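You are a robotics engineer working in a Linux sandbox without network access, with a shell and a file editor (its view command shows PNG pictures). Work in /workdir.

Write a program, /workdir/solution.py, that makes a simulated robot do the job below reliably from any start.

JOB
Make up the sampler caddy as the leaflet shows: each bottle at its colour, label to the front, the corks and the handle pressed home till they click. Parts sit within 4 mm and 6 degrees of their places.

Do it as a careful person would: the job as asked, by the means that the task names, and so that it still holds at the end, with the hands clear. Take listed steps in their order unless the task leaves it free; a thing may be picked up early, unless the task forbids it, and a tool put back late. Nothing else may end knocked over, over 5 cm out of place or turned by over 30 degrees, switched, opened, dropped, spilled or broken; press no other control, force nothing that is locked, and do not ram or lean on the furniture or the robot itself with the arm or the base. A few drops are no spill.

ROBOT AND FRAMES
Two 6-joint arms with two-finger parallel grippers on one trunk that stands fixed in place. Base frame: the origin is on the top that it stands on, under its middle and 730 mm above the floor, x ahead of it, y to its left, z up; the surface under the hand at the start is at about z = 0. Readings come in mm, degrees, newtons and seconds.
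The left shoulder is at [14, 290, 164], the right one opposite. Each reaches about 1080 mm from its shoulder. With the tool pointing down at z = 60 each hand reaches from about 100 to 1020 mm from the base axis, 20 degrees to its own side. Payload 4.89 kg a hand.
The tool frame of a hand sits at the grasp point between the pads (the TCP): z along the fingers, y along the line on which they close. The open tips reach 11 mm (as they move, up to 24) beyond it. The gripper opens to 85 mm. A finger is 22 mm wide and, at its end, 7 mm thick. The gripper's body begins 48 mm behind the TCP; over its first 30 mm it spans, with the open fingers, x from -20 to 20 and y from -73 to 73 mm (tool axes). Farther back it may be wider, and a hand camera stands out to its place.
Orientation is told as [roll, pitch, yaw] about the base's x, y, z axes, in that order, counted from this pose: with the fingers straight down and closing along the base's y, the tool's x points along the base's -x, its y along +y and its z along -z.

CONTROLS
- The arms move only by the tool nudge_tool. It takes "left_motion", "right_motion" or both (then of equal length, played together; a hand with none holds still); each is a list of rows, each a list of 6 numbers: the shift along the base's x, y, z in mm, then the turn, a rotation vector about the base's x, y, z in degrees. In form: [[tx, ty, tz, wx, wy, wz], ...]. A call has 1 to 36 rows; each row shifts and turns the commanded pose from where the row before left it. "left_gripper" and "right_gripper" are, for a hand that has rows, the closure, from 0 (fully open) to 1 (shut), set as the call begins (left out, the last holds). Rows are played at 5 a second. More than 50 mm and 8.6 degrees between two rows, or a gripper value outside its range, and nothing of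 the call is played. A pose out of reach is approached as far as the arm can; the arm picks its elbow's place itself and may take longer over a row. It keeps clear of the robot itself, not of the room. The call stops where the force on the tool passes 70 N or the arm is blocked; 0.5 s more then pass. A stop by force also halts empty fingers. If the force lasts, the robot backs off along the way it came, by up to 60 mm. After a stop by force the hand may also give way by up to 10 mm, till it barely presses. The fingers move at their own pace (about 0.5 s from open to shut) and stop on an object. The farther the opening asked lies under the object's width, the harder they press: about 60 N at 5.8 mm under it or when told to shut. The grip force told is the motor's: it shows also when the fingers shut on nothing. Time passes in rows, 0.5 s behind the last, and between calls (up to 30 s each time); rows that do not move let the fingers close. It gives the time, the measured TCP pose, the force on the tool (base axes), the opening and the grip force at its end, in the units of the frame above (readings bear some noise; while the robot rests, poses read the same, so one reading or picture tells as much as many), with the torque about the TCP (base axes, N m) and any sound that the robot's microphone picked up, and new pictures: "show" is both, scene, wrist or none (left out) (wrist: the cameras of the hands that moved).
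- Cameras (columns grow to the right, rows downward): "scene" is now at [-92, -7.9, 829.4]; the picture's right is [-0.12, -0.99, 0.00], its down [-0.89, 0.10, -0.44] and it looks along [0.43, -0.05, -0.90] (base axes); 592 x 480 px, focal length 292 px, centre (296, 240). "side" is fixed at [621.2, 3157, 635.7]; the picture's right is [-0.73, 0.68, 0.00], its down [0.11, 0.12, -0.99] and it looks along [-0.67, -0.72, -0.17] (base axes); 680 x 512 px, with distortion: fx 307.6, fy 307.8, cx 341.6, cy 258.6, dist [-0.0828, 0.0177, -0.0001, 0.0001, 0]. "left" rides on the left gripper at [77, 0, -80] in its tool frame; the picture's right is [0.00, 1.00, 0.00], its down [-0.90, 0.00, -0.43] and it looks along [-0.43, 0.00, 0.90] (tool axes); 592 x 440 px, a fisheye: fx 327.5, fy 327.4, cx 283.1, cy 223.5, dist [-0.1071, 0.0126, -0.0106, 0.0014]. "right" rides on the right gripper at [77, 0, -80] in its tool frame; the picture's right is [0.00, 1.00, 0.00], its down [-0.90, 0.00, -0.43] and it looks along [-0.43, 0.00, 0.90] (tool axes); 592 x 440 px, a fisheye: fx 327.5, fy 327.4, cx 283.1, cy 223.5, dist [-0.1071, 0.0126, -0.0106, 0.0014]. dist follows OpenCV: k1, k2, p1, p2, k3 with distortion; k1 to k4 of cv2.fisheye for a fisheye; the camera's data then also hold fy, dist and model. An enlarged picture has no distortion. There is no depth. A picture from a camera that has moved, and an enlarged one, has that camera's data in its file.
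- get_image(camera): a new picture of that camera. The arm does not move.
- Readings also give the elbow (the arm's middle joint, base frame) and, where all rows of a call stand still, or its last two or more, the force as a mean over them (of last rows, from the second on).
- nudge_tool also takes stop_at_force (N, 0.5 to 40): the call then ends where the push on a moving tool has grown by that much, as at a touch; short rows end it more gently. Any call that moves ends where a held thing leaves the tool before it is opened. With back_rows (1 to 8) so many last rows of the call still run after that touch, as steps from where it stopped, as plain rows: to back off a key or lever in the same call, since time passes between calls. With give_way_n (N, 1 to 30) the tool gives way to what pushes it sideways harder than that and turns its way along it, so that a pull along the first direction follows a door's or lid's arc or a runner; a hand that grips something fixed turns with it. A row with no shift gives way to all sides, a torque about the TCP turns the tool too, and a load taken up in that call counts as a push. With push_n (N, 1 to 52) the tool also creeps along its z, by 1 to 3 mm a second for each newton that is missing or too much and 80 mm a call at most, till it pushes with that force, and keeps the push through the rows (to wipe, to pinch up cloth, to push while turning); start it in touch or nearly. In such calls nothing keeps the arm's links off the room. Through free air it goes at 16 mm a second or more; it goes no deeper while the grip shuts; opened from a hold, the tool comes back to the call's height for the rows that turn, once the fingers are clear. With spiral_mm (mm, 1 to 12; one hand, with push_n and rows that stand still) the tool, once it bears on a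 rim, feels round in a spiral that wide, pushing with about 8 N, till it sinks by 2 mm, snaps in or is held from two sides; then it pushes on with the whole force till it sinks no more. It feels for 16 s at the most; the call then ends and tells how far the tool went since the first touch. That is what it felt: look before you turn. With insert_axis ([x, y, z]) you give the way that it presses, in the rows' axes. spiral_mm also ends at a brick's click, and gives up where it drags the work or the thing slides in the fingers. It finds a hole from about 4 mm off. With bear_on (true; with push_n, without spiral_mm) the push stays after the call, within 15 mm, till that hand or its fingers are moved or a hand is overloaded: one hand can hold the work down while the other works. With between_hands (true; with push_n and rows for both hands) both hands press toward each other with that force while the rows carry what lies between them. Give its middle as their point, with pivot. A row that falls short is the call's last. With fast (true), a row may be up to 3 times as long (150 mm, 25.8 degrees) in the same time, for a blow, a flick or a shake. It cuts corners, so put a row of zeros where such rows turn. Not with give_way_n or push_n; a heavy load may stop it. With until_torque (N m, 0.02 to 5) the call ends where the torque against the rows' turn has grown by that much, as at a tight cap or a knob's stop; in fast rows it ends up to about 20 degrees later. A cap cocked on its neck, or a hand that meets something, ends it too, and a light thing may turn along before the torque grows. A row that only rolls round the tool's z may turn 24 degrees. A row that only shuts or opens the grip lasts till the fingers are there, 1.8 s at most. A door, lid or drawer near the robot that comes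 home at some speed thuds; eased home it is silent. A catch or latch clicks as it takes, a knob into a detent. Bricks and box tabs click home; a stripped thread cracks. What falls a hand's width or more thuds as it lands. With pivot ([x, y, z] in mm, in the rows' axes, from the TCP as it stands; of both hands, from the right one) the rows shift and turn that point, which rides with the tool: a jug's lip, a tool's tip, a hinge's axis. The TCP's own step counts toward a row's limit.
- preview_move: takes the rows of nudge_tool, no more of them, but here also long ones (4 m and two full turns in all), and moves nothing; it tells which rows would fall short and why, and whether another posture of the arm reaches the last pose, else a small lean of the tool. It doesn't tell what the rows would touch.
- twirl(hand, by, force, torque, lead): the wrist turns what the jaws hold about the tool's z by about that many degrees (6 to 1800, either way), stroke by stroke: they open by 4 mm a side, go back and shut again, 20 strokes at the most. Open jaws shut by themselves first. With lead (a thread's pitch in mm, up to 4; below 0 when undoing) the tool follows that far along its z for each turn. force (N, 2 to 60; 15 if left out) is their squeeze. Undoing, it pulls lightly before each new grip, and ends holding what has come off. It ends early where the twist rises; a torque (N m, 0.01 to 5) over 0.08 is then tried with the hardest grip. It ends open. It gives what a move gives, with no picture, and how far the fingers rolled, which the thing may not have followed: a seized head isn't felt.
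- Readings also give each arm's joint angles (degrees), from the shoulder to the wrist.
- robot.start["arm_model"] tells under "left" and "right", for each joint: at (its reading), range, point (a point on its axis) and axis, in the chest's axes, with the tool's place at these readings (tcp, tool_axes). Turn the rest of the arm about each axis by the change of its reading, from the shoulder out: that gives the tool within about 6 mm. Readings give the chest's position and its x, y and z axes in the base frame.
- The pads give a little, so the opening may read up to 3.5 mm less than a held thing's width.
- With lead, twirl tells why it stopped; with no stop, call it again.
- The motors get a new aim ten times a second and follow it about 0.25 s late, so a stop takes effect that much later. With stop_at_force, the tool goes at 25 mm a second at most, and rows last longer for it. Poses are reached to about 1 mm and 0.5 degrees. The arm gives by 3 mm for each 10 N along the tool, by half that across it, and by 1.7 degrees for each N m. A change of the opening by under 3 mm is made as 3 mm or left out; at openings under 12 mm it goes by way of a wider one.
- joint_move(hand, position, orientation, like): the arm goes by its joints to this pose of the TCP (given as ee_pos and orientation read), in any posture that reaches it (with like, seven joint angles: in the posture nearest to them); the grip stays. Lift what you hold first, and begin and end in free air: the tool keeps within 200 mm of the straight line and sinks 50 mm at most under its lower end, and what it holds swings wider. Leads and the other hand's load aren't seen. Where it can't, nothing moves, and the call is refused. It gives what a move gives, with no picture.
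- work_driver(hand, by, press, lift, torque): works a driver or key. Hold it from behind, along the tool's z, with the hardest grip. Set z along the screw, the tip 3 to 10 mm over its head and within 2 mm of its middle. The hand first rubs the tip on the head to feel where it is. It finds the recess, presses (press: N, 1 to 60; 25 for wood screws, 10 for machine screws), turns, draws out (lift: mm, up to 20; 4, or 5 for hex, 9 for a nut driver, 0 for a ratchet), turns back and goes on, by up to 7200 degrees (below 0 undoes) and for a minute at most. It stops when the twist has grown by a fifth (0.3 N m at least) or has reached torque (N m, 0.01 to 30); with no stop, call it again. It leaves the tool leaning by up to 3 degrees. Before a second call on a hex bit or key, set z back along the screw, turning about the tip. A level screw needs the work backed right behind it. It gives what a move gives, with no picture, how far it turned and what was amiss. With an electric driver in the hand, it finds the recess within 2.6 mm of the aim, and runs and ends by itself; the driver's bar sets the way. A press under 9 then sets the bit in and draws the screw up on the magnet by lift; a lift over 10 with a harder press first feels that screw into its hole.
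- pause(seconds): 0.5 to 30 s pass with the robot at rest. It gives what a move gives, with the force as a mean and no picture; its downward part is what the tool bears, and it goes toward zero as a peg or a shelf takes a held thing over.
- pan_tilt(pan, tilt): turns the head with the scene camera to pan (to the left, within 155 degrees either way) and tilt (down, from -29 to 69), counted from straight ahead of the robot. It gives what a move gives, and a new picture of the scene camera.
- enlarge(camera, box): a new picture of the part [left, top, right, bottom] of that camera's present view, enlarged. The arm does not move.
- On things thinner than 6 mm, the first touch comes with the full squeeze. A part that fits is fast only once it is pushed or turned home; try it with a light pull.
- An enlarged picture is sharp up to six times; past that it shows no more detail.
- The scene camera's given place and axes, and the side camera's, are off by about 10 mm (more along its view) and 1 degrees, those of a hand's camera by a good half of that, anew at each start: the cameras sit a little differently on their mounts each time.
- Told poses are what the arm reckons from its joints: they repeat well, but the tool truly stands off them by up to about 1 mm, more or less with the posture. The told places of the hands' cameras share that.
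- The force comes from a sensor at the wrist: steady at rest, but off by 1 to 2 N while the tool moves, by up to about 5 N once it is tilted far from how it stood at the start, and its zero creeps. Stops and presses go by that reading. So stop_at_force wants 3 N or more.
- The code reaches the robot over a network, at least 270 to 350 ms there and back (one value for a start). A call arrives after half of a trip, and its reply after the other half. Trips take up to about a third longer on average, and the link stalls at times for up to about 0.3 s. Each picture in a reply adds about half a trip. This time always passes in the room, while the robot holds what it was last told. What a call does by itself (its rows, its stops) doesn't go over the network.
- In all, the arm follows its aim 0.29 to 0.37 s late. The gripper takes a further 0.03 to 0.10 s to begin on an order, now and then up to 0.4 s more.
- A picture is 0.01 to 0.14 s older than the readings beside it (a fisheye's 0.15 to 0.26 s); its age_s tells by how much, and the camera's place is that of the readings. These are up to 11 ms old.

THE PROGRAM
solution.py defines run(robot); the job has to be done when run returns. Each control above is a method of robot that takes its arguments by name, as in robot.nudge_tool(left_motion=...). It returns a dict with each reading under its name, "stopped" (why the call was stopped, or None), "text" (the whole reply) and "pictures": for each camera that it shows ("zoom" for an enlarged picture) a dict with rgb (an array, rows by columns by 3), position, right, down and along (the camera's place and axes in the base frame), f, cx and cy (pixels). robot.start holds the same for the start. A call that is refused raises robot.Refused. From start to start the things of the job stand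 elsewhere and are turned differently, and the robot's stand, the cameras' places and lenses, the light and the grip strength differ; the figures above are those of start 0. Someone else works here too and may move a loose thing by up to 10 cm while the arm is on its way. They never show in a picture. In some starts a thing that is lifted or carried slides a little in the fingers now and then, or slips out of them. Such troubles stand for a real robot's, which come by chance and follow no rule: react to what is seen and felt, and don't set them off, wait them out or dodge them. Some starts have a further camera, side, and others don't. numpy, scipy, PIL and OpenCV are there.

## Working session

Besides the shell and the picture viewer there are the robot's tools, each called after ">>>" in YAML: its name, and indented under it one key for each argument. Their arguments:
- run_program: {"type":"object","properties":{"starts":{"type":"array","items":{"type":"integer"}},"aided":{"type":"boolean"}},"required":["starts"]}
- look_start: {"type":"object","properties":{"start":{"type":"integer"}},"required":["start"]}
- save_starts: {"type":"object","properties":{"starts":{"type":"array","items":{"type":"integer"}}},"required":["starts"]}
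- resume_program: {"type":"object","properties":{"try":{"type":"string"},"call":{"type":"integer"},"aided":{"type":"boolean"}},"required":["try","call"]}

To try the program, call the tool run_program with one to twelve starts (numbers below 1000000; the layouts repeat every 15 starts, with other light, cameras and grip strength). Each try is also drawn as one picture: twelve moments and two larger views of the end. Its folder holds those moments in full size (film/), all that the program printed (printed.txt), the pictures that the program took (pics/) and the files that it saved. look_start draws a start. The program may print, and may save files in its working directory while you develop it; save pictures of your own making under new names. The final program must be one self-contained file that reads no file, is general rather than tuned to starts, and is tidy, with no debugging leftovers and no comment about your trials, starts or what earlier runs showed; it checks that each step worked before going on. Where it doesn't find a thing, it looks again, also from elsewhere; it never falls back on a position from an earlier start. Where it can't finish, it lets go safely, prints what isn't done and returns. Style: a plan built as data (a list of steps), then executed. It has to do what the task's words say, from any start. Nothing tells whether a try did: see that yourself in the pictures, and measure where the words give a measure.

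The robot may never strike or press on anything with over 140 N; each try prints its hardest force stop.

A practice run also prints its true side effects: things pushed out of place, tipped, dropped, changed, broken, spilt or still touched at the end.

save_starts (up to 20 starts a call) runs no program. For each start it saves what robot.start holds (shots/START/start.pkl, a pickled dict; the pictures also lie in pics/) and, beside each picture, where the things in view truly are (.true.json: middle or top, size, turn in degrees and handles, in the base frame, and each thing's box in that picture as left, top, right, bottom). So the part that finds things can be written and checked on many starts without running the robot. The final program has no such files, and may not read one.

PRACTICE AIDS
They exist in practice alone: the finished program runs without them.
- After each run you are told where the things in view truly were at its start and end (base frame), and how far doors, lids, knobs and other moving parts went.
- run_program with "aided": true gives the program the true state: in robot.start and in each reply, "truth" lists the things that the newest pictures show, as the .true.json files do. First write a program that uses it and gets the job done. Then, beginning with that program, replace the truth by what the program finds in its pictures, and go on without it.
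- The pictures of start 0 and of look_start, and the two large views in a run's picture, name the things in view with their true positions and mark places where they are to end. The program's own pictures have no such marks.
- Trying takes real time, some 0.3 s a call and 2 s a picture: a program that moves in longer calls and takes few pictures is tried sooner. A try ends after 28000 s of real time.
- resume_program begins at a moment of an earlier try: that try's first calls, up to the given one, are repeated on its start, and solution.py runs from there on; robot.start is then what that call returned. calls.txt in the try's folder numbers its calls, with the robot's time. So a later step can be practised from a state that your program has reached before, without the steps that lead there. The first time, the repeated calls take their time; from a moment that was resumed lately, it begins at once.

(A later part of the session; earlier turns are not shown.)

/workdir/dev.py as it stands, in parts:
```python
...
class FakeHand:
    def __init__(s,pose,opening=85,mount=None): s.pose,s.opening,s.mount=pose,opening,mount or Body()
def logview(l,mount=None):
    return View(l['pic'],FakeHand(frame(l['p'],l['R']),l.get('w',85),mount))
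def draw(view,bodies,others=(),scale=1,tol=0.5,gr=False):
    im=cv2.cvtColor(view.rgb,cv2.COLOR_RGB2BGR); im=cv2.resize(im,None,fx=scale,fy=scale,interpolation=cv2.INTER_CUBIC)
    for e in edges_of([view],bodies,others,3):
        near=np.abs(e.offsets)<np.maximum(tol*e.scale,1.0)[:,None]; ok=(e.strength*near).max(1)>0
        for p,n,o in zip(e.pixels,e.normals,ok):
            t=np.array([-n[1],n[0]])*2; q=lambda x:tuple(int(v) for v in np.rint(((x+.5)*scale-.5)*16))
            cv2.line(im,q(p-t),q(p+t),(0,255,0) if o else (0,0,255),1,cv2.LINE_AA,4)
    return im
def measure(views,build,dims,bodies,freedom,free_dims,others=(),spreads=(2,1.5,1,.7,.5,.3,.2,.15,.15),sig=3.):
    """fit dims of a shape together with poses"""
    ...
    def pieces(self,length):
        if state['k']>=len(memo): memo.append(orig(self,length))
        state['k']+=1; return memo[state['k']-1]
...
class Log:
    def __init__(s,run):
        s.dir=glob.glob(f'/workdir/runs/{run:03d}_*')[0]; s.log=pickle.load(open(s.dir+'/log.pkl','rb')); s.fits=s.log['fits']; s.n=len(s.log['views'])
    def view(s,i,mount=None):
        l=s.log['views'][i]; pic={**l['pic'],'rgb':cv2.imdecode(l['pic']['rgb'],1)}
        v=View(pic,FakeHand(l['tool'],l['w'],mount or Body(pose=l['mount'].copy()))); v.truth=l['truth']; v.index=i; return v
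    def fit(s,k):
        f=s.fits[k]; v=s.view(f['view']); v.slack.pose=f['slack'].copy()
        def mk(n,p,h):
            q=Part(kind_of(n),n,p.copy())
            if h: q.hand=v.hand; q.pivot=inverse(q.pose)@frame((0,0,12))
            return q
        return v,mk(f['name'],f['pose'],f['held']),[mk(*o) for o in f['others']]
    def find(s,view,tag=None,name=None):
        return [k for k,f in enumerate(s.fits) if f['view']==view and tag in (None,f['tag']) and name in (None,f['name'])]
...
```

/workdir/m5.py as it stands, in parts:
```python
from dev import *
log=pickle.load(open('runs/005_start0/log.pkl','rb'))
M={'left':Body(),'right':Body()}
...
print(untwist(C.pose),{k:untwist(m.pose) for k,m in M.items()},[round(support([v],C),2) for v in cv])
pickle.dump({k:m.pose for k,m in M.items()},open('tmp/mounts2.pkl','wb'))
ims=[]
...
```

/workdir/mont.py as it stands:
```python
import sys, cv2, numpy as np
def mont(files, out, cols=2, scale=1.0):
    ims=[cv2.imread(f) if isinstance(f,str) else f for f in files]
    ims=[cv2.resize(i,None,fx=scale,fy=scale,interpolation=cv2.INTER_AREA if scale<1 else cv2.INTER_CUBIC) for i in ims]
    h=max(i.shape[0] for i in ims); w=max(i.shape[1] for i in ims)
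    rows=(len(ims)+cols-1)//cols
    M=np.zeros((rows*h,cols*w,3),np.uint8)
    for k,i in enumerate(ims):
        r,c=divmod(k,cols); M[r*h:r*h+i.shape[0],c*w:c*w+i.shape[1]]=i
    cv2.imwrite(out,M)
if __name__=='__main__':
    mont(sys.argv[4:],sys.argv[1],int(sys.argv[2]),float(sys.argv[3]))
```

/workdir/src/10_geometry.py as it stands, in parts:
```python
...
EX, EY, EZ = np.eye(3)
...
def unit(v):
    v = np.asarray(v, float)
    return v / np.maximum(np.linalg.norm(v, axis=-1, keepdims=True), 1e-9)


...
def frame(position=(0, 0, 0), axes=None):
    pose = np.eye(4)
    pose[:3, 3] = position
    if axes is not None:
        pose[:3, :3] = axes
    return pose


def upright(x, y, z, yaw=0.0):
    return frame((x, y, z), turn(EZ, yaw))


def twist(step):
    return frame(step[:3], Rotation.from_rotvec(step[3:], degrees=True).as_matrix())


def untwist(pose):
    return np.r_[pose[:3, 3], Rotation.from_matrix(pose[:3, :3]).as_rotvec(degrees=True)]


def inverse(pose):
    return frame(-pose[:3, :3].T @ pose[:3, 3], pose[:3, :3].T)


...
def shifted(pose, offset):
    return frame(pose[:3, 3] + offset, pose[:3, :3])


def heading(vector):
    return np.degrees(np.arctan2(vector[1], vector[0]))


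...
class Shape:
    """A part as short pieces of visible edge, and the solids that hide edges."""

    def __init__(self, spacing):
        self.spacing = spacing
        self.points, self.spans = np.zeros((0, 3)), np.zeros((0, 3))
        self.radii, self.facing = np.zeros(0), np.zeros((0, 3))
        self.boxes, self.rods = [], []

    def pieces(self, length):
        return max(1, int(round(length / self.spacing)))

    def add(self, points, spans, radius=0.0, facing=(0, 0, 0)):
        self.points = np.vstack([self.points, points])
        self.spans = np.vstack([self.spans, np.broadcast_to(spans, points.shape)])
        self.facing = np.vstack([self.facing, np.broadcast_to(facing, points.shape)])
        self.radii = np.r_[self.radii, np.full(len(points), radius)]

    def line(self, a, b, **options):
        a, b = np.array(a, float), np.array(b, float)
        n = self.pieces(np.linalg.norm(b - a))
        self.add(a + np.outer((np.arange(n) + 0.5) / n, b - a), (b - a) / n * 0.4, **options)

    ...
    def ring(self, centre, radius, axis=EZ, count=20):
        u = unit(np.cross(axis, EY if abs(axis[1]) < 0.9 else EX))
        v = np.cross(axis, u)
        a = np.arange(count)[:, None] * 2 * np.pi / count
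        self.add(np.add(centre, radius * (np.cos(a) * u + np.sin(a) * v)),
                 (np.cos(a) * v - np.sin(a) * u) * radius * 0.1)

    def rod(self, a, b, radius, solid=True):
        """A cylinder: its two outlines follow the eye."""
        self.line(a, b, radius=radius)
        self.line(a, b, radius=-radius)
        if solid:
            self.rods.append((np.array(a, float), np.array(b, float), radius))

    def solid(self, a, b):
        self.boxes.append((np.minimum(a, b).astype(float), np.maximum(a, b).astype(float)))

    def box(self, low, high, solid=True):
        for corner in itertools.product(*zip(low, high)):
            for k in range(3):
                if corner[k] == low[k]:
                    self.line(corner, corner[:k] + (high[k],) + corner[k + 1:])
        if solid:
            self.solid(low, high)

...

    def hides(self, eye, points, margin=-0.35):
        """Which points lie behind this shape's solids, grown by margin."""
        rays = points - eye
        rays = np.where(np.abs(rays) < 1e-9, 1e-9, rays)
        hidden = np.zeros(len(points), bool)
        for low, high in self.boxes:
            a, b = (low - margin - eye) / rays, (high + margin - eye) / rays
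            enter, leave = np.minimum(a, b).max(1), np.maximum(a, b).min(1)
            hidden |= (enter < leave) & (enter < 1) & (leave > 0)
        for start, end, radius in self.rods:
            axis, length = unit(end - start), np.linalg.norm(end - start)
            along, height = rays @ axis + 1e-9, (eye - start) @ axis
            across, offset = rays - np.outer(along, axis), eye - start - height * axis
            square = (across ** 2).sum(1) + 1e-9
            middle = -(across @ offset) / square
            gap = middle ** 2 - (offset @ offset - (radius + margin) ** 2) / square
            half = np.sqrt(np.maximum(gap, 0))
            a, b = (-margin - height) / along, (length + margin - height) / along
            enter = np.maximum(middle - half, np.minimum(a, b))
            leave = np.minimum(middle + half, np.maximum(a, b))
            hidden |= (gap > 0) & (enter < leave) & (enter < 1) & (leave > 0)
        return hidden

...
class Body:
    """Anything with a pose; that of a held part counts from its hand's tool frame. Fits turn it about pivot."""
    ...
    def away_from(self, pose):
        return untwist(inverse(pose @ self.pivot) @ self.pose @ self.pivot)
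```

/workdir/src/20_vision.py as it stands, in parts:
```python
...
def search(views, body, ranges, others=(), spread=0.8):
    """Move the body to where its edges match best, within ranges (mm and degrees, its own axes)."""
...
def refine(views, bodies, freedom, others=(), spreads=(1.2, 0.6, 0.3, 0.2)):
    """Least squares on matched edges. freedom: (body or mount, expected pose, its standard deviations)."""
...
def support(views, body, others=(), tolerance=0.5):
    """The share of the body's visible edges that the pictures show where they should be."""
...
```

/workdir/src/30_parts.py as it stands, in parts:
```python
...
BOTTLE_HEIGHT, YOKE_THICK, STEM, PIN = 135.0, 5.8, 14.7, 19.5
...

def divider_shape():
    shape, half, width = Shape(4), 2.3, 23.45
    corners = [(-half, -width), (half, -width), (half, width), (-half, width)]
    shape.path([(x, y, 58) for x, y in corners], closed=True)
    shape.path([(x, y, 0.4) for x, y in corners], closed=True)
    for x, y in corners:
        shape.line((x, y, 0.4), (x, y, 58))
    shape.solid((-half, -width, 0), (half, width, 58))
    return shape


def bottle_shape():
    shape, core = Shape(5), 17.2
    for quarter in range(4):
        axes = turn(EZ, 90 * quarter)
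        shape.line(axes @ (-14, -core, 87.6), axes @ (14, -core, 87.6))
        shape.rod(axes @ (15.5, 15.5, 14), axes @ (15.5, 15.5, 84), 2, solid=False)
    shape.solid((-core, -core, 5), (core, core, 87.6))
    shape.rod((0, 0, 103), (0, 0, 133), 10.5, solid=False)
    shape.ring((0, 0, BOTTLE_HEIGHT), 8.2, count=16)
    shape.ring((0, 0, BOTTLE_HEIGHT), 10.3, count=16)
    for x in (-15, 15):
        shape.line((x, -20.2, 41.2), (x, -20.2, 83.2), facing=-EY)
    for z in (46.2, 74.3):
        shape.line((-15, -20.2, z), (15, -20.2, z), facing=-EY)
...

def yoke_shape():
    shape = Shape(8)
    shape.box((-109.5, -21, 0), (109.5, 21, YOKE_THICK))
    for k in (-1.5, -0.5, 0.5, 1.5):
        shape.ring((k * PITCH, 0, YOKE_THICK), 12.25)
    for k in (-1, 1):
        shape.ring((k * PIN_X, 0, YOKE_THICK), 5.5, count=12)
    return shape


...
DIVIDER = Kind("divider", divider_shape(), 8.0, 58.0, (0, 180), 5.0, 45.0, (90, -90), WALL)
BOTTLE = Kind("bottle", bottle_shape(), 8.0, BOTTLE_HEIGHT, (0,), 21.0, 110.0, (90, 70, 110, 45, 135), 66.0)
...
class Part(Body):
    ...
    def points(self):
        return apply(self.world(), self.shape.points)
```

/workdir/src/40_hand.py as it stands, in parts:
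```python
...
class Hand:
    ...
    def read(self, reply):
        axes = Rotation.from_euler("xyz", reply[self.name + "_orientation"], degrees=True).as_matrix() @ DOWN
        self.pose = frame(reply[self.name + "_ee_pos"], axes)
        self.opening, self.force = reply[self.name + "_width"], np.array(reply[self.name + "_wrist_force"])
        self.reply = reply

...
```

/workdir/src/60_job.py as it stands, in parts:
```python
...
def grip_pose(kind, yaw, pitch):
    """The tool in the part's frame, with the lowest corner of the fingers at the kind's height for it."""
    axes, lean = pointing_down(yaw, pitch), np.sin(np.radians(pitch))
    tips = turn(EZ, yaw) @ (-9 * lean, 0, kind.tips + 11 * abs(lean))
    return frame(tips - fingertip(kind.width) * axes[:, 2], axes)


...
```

View /workdir/tmp/a.png

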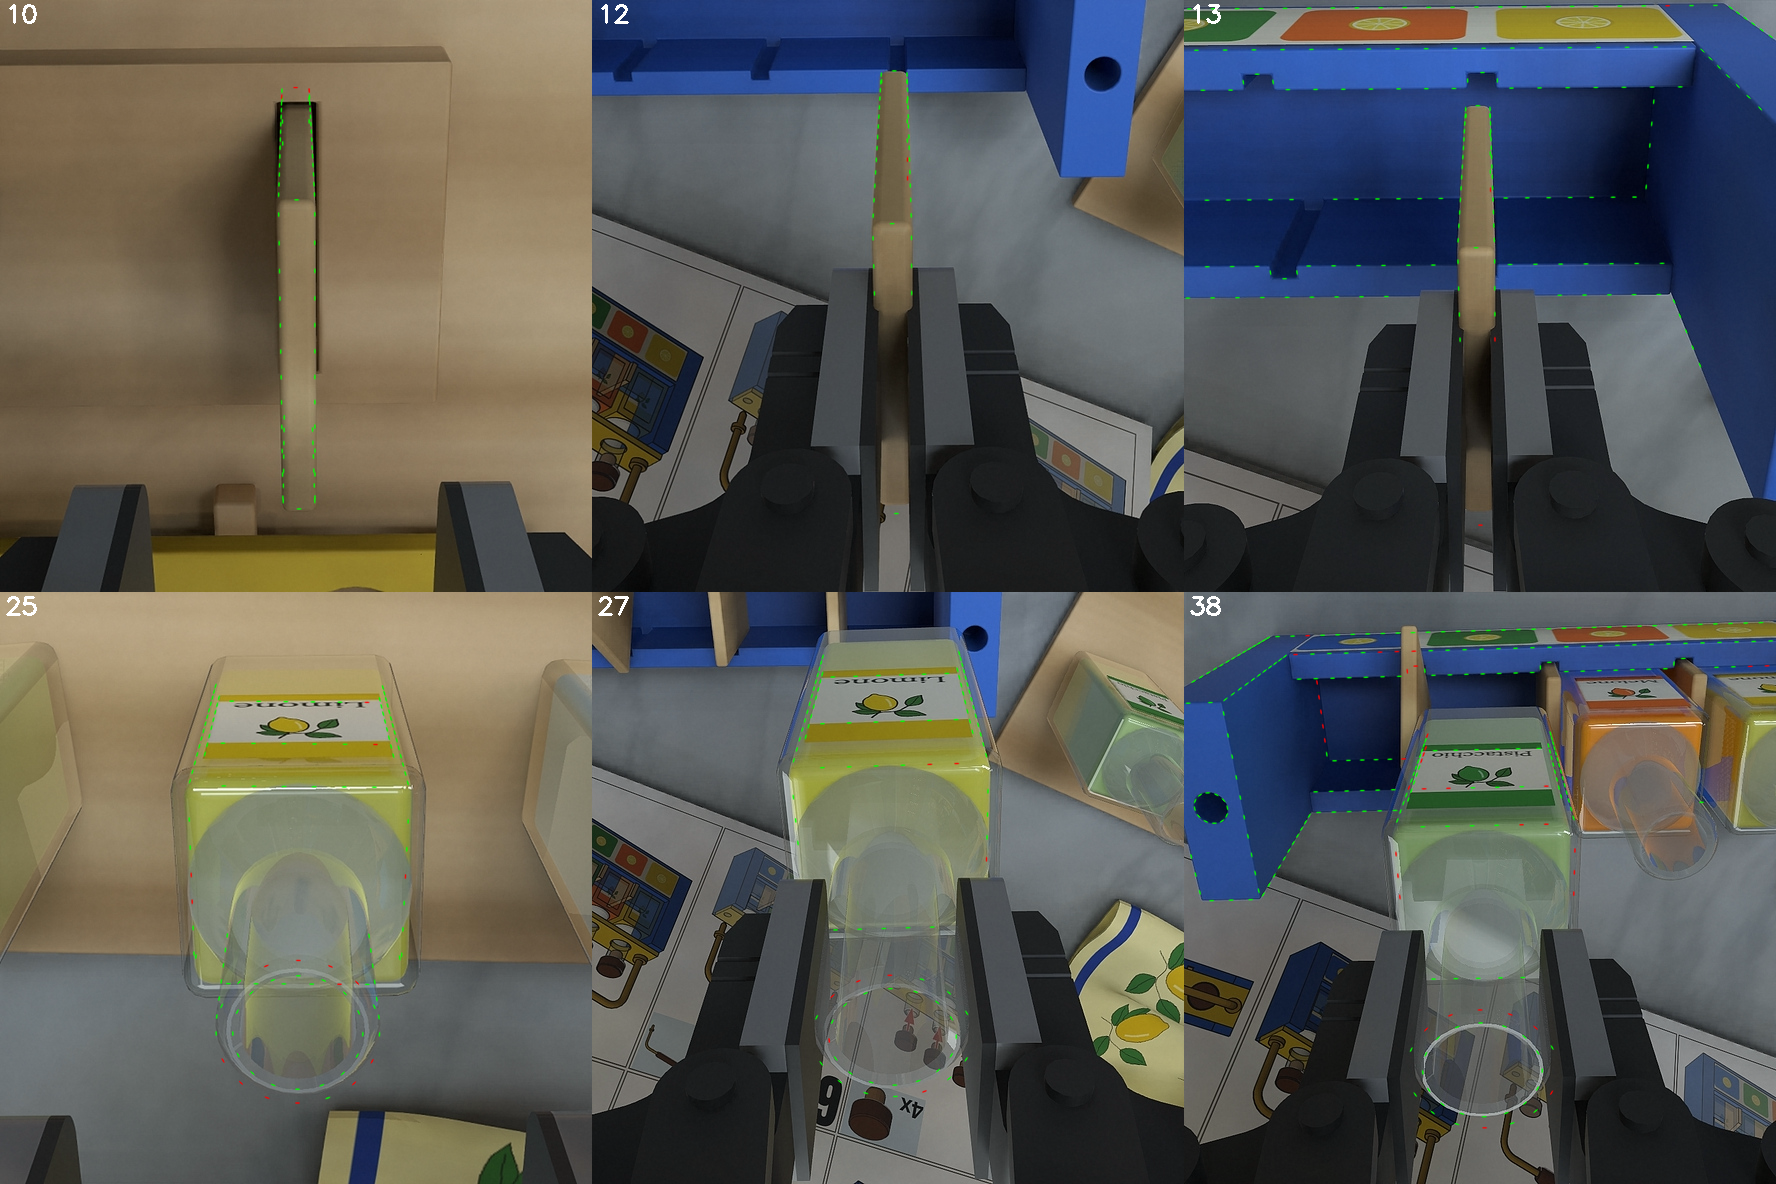

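View /workdir/tmp/b.png

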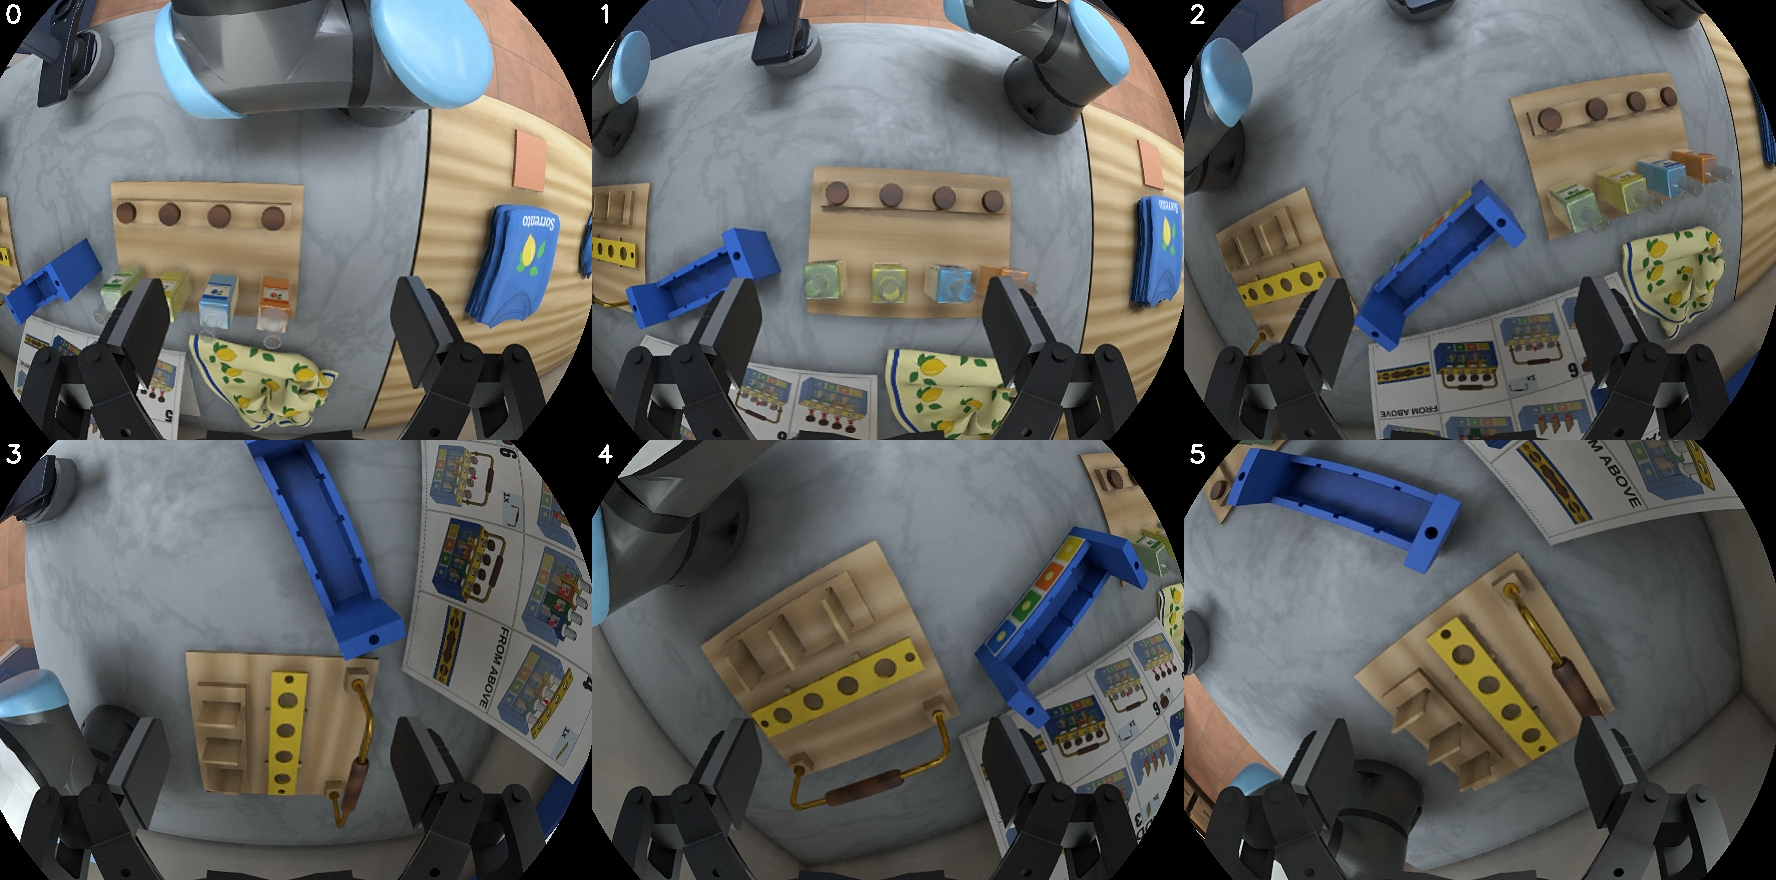

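View /workdir/tmp/c.png

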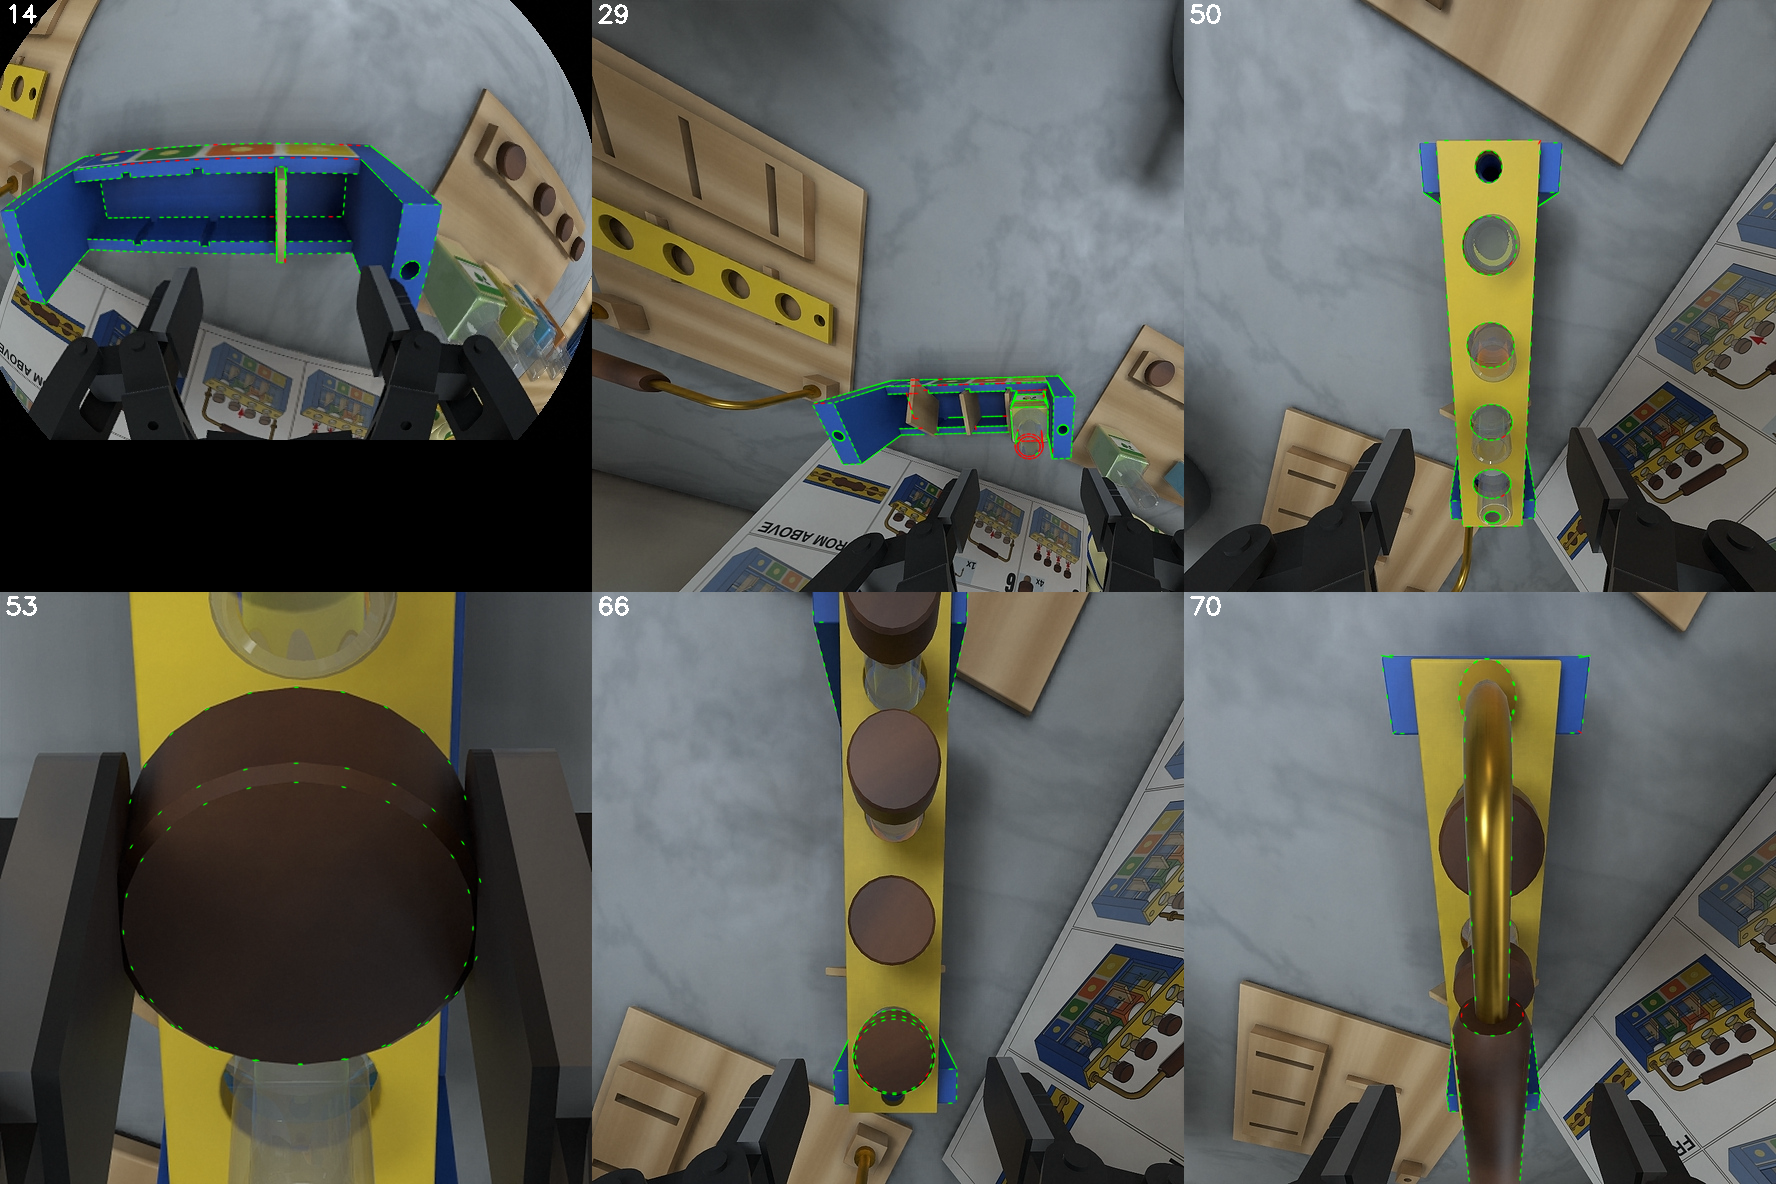

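```bash
cd /workdir && python3 - <<'E'
p='src/10_geometry.py'; s=open(p).read()
s=s.replace('''        self.radii, self.facing = np.zeros(0), np.zeros((0, 3))
''','''        self.radii, self.facing, self.corners = np.zeros(0), np.zeros((0, 3)), np.zeros((0, 3))
''')
s=s.replace('''    def pieces(self, length):
        return max(1, int(round(length / self.spacing)))
''','''    def pieces(self, length):
        return max(int(round(length / self.spacing)), 1 + 2 * (length > 2 * self.shortest))
''').replace('''    def __init__(self, spacing):
        self.spacing = spacing
''','''    def __init__(self, spacing, shortest=np.inf):
        self.spacing, self.shortest = spacing, shortest
''')
s=s.replace('''facing=(0, 0, 0)):
''','''facing=(0, 0, 0), corner=(0, 0, 0)):
''').replace('''        self.radii = np.r_[''','''        self.corners = np.vstack([self.corners, np.broadcast_to(corner, points.shape)])
        self.radii = np.r_[''')
a=s.index('    def box(self'); b=s.index('    def hides(')
s=s[:a]+'''    def box(self, low, high, radius, above=-np.inf):
        """The rounded edges of a box, but for those that lie wholly under a height."""
        middle, half = np.add(low, high) / 2, np.subtract(high, low) / 2 - radius
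        for k, signs in itertools.product(range(3), itertools.product((-1, 1), repeat=2)):
            corner, along = np.insert(signs, k, 0), np.eye(3)[k] * half
            if middle[2] + corner[2] * half[2] > above:
                self.line(middle + corner * half - along, middle + corner * half + along,
                          radius=radius, corner=unit(corner))

    def outline(self, eye):
        """The edge points as seen from eye; those of round things lie where the line of sight grazes them."""
        side = unit(np.cross(self.spans, self.points - eye))
        lean = (side * self.corners).sum(1, keepdims=True)
        rounded = np.where(np.abs(lean) > 0.7, side * np.sign(lean), self.corners)
        return self.points + np.where(self.corners.any(1, keepdims=True), rounded, side) * self.radii[:, None]

'''+s[b:]
open(p,'w').write(s)
p='src/30_parts.py'; s=open(p).read()
s=s.replace("    shape.box((-109.5, -21, 0), (109.5, 21, YOKE_THICK))\n","    shape.box((-109.5, -21, 0), (109.5, 21, YOKE_THICK), 0.3)\n    shape.solid((-109.5, -21, 0), (109.5, 21, YOKE_THICK))\n")
open(p,'w').write(s)
E
cat > m6.py <<'E'
from dev import *
L=Log(10); L5=pickle.load(open('runs/005_start0/log.pkl','rb')); M5={k:Body(pose=p) for k,p in pickle.load(open('tmp/mounts2.pkl','rb')).items()}
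def group(rest,helds,n):
    """rest view + in-hand views as one resting body, put far from the other groups"""
    v,p,o=L.fit(L.find(rest,'rest')[0]); far=frame((0,0,0)); off=np.array([0,4000.*n,0]); vs=[v]
    return vs,p
def setup(triples,grip):
    views=[];bodies=[];fr=[]
    for n,(rest,helds,err) in enumerate(triples):
        v,p,o=L.fit(L.find(rest,'rest')[0]); off=np.array([0,5000.*(n+1),0])
        p.pose=shifted(p.pose,off); v.tool=shifted(v.tool,off); views.append(v); bodies.append(p)
        fr+=[(p,p.pose.copy(),[2,2,.05,.03,.03,2]),(v.slack,np.eye(4),[.1,.1,.2,.02,.02,.02])]
        tool=p.pose@grip@inverse(twist(np.array(err)))
        for h in helds:
            w=L.view(h); w.tool=tool; views.append(w); fr.append((w.slack,np.eye(4),[.5,.1,.1,.03,.3,.3]))
    return views,bodies,fr
def div(t,w,h,z0,r):
    s=Shape(5,1); s.box((-t,-w,z0),(t,w,h),r); s.solid((-t+.2,-w+.2,z0),(t-.2,w-.2,h-.2)); return s
views,bodies,fr=setup([(10,[12,13],[.25,0,-.16,0,.1,0]),(15,[17,18],[-.15,0,-.96,0,0,0]),(20,[22,23],[.55,0,.44,0,-.2,0])],grip_pose(DIVIDER,90,0))
for i in (33,34,36,37,39,40):
    views.append(logview(L5[i],M5['right'])); fr.append((views[-1].slack,np.eye(4),[.25,.25,.25,.04,.04,.04]))
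for p in [upright(246,-324,8,-93),upright(243,-384,8,-93),upright(240,-444,8,-93)]:
    b=Body(div(2.5,24,58,0,.8),p); search(views[-6:],b,[3,3,0,0,0,1]); bodies.append(b); fr.append((b,b.pose.copy(),[2,2,.3,.3,.3,2]))
for fixed in (['t','w','h','z0'],[]):
    d=dict(t=2.5,w=24,h=58,z0=0,r=.8); measure(views,div,d,bodies,fr,[k for k in d if k not in fixed],spreads=(1,.7,.5,.3,.2,.15,.15),sig=1)
    print([round(float(support([v],bodies[i//3],tolerance=.25)),2) for i,v in enumerate(views[:9])])
ims=[draw(views[i],bodies,tol=.25) for i in (0,1,2)]
def bottle(c,r,z1,z0,g,gr,gz,lw,ly,l0,l1,b0,b1,R,r1,r2,top):
    s=Shape(5); s.box((-c,-c,z0),(c,c,z1),r,20); s.solid((-c+.5,-c+.5,z0),(c-.5,c-.5,z1-.5))
    s.box((-g,-g,0),(g,g,gz),gr,20)
    s.rod((0,0,103),(0,0,133),R,solid=False); s.ring((0,0,top),r1,count=16); s.ring((0,0,top),r2,count=16)
    for x in (-lw,lw): s.line((x,-ly,l0),(x,-ly,l1),facing=-EY)
    for z in (l0,b0,b1,l1): s.line((-lw,-ly,z),(lw,-ly,z),facing=-EY)
    return s
views,bodies,fr=setup([(25,[27,28],[-.1,0,.16,0,0,0]),(30,[32,33],[-.09,0,.07,0,.1,0]),(35,[37,38],[-.07,0,1.07,0,.2,0]),(40,[42,43],[.34,0,.46,0,.2,0])],grip_pose(BOTTLE,90,0))
for i in range(12):
    views.append(logview(L5[i],M5['left'])); fr.append((views[-1].slack,np.eye(4),[.25,.25,.25,.04,.04,.04]))
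for p in [upright(350,147,8,-92),upright(353.5,218,8,-95)]:
    b=Body(None,p); bodies.append(b); fr.append((b,b.pose.copy(),[2,2,.05,.05,.05,2]))
d=dict(c=17.5,r=2,z1=88,z0=6,g=20,gr=3,gz=90,lw=15,ly=20.2,l0=41.2,l1=83.2,b0=46.2,b1=74.3,R=10.5,r1=8.9,r2=9.6,top=135)
measure(views,bottle,d,bodies,fr,[k for k in d if k not in ('z0',)],spreads=(1,.8,.7,.5,.4,.3,.2,.15,.15),sig=1)
print([round(float(support([v],bodies[i//3],tolerance=.3)),2) for i,v in enumerate(views[:12])]); print([(b.pose[:3,3]%5000,heading(b.pose[:,0])) for b in bodies])
ims+=[draw(views[i],bodies,tol=.3) for i in (0,1,7,12,13,16)]
mont(ims,'tmp/a.png',3)
E
python3 m6.py
```

```text
r=1.18(0.05)
[0.8, 0.83, 0.75, 0.84, 0.8, 0.83, 0.76, 0.84, 0.79]
t=2.43(0.01)  w=23.55(0.04)  h=58.60(0.20)  z0=3.17(0.37)  r=0.30(0.09)
[0.84, 0.86, 0.88, 0.8, 0.88, 0.88, 0.64, 0.9, 0.86]
c=17.87(0.03)  r=2.38(0.13)  z1=89.83(0.13)  g=20.19(0.03)  gr=5.07(0.12)  gz=89.66(0.13)  lw=15.01(0.02)  ly=20.45(0.04)  l0=41.49(0.18)  l1=83.25(0.15)  b0=46.27(0.18)  b1=74.32(0.15)  R=10.54(0.02)  r1=9.01(0.02)  r2=9.01(0.02)  top=135.27(0.09)
[0.94, 0.92, 0.82, 0.94, 0.93, 0.8, 0.93, 0.91, 0.86, 0.96, 0.9, 0.82]
[(array([349.53, 146.73,   7.99]), np.float64(-91.22224556874963)), (array([357.22, 289.2 ,   8.02]), np.float64(-99.3000839644546)), (array([346.17,  75.26,   8.02]), np.float64(-87.21391164883777)), (array([353.41, 218.09,   8.02]), np.float64(-95.16859239336192)), (array([349.54, 146.31,   8.04]), np.float64(-91.03532399571067)), (array([353.29, 217.7 ,   7.98]), np.float64(-95.00030281321185))]
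```

View /workdir/tmp/a.png

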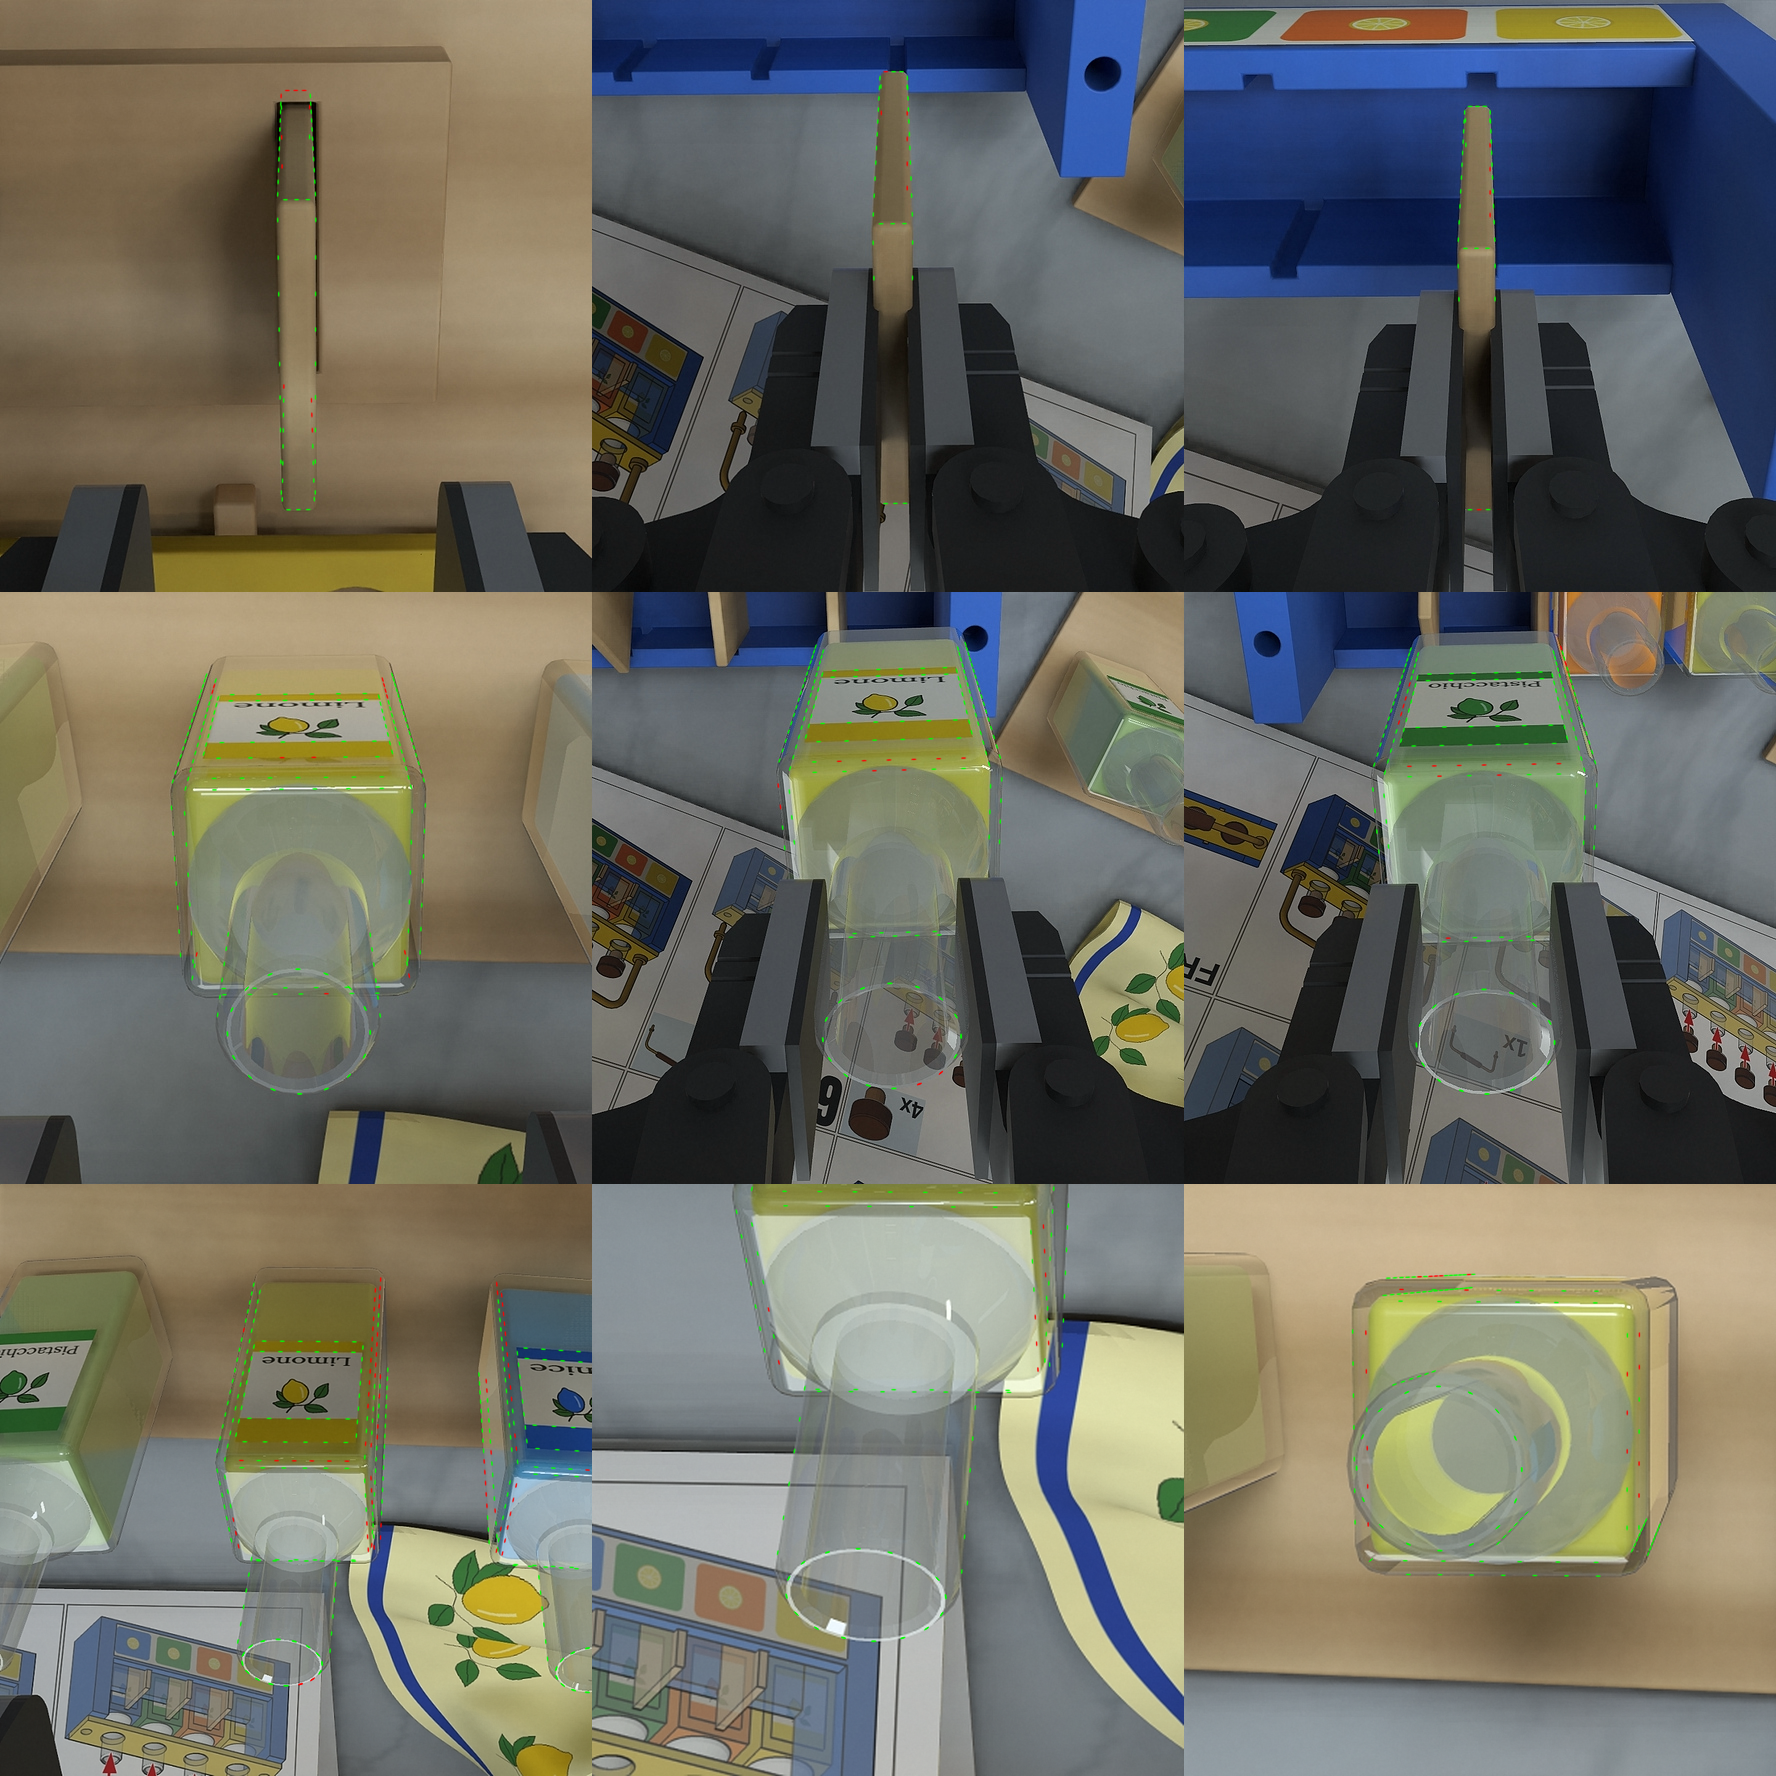

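```bash
cd /workdir && python3 - <<'E'
p='src/30_parts.py'; s=open(p).read()
a=s.index('def divider_shape'); b=s.index('def yoke_shape')
s=s[:a]+'''def divider_shape():
    shape = Shape(6, 1)
    shape.box((-2.45, -23.9, 1.5), (2.45, 23.9, 58.2), 0.9)
    shape.solid((-2.25, -23.6, 1.8), (2.25, 23.6, 57.9))
    return shape


def bottle_shape():
    shape = Shape(6)
    shape.box((-17.4, -17.4, 6), (17.4, 17.4, 88), 2, above=20)
    shape.box((-20.1, -20.1, 0), (20.1, 20.1, 90), 4.5, above=20)
    shape.solid((-16.9, -16.9, 6), (16.9, 16.9, 87.5))
    shape.rod((0, 0, 103), (0, 0, 133), 10.5, solid=False)
    shape.ring((0, 0, BOTTLE_HEIGHT + 0.2), 8.45, count=16)
    shape.ring((0, 0, BOTTLE_HEIGHT + 0.2), 9.0, count=16)
    shape.spacing = 3
    for x in (-15, 15):
        shape.line((x, -20.4, 41.4), (x, -20.4, 83.2), facing=-EY)
    for z in (41.4, 46.3, 74.3, 83.2):
        shape.line((-15, -20.4, z), (15, -20.4, z), facing=-EY)
    return shape


'''+s[b:]
open(p,'w').write(s)
E
cat > m7.py <<'E'
from dev import *
L=Log(10)
for rest,helds,err in [(10,[12,13],[.25,0,-.16,0,.1,0]),(15,[17,18],[-.15,0,-.96,0,0,0]),(20,[22,23],[.55,0,.44,0,-.2,0]),(25,[27,28],[-.1,0,.16,0,0,0]),(30,[32,33],[-.09,0,.07,0,.1,0]),(35,[37,38],[-.07,0,1.07,0,.2,0]),(40,[42,43],[.34,0,.46,0,.2,0])]:
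    v,p,o=L.fit(L.find(rest,'rest')[0]); grip=grip_pose(p.kind,90,0); tool=p.pose@grip@inverse(twist(np.array(err))); p0=p.pose; v.slack.pose=np.eye(4)
    search([v],p,[6,6,0,0,0,4],o); refine([v],[p],[(p,p.pose,[3,3,.1,.03,.03,3]),(v.slack,np.eye(4),[.05,.05,.4,.02,.02,.02])],o)
    print(p.name,'rest',p.away_from(p0),round(float(support([v],p,o)),2),v.slack.pose[2,3].round(2))
    held=inverse(tool)@p.pose; e=untwist(held@grip); e[[1,3]]=0
    if p.kind is not BOTTLE: e[5]=0
    held=twist(e)@inverse(grip)
    for h in helds:
        w,q,o=L.fit(L.find(h,'held')[0]); q.pose=held; q.pivot=inverse(held)@frame((0,0,12))
        refine([w],[q],[(q,held,[.3,.3,.3,.5,.3,1])],o); a=q.away_from(held),support([w],q,o,.3)
        q.pose=held; search([w],q,[8,.5,10,2,8,3*(p.kind is BOTTLE)],o); refine([w],[q],[(q,held,[3,.3,3,1,3,2])],o)
        print('   tight',a[0],'%.2f'%a[1],' loose',q.away_from(held),'%.2f'%support([w],q,o,.3))
E
python3 m7.py
```

```text
divider rest [ 0.07  2.35  0.    0.   -0.   -0.12] 0.91 0.04
   tight [ 0.09  0.05  0.   -0.65  0.02 -0.62] 0.67  loose [ 2.38  0.12 -0.17 -0.6  -0.27 -0.64] 0.97
   tight [ 0.09  0.18 -0.01 -0.55  0.04 -1.15] 0.57  loose [ 2.49  0.11 -0.37 -0.6  -0.35 -0.69] 0.95
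divider rest [ 0.01  2.23 -0.    0.    0.    0.02] 0.94 -0.0
   tight [ 0.21  0.16  0.13 -0.46  0.06 -1.  ] 0.74  loose [ 2.15  0.12 -0.22 -0.55 -0.38 -0.64] 0.97
   tight [ 0.28  0.19  0.1  -0.49 -0.04 -1.11] 0.68  loose [ 3.7   0.11 -3.2  -0.51 -1.   -0.58] 0.95
divider rest [-0.03  0.26  0.    0.    0.01  0.09] 0.85 0.04
   tight [ 0.31  0.02  0.12 -0.47 -0.09 -0.35] 0.95  loose [ 0.57  0.13 -0.05 -0.56 -0.34 -0.77] 0.97
   tight [ 0.28  0.03  0.07 -0.51 -0.07 -0.37] 0.90  loose [ 0.62  0.14 -0.21 -0.58 -0.33 -0.71] 0.95
lemon bottle rest [-0.12 -0.19 -0.02  0.01  0.02  0.7 ] 0.95 -0.29
   tight [ 0.41 -0.15  0.15 -0.13  0.14 -0.39] 0.83  loose [ 0.54 -0.16  0.02 -0.14  0.06 -0.43] 0.82
   tight [ 0.41 -0.16  0.15 -0.23  0.15 -0.52] 0.75  loose [ 0.55 -0.15  0.   -0.24  0.07 -0.58] 0.76
melon bottle rest [-0.06  0.05 -0.01  0.01  0.01  0.48] 0.95 -0.2
   tight [ 0.27 -0.14 -0.03 -0.2   0.12 -0.15] 0.81  loose [ 0.46 -0.14 -0.25 -0.21  0.01 -0.17] 0.81
   tight [ 0.26 -0.17  0.02 -0.26  0.11 -0.26] 0.75  loose [ 0.41 -0.17 -0.15 -0.27  0.04 -0.3 ] 0.75
pistachio bottle rest [-0.1   0.06 -0.01  0.01  0.02  0.3 ] 0.96 -0.1
   tight [ 0.08 -0.15 -0.13 -0.35  0.   -0.46] 0.87  loose [ 0.22 -0.14 -0.3  -0.36 -0.07 -0.5 ] 0.86
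   tight [ 0.05 -0.17 -0.12 -0.3   0.03 -0.33] 0.75  loose [ 0.18 -0.17 -0.29 -0.31 -0.04 -0.37] 0.74
aniseed bottle rest [-0.22 -0.11 -0.01  0.01  0.02  0.86] 0.94 -0.12
   tight [ 0.33 -0.16  0.02 -0.54  0.13 -0.61] 0.77  loose [ 0.57 -0.17 -0.28 -0.55 -0.   -0.67] 0.77
   tight [ 0.33 -0.16  0.04 -0.27  0.15 -0.15] 0.77  loose [ 0.49 -0.16 -0.16 -0.29  0.06 -0.19] 0.77
```

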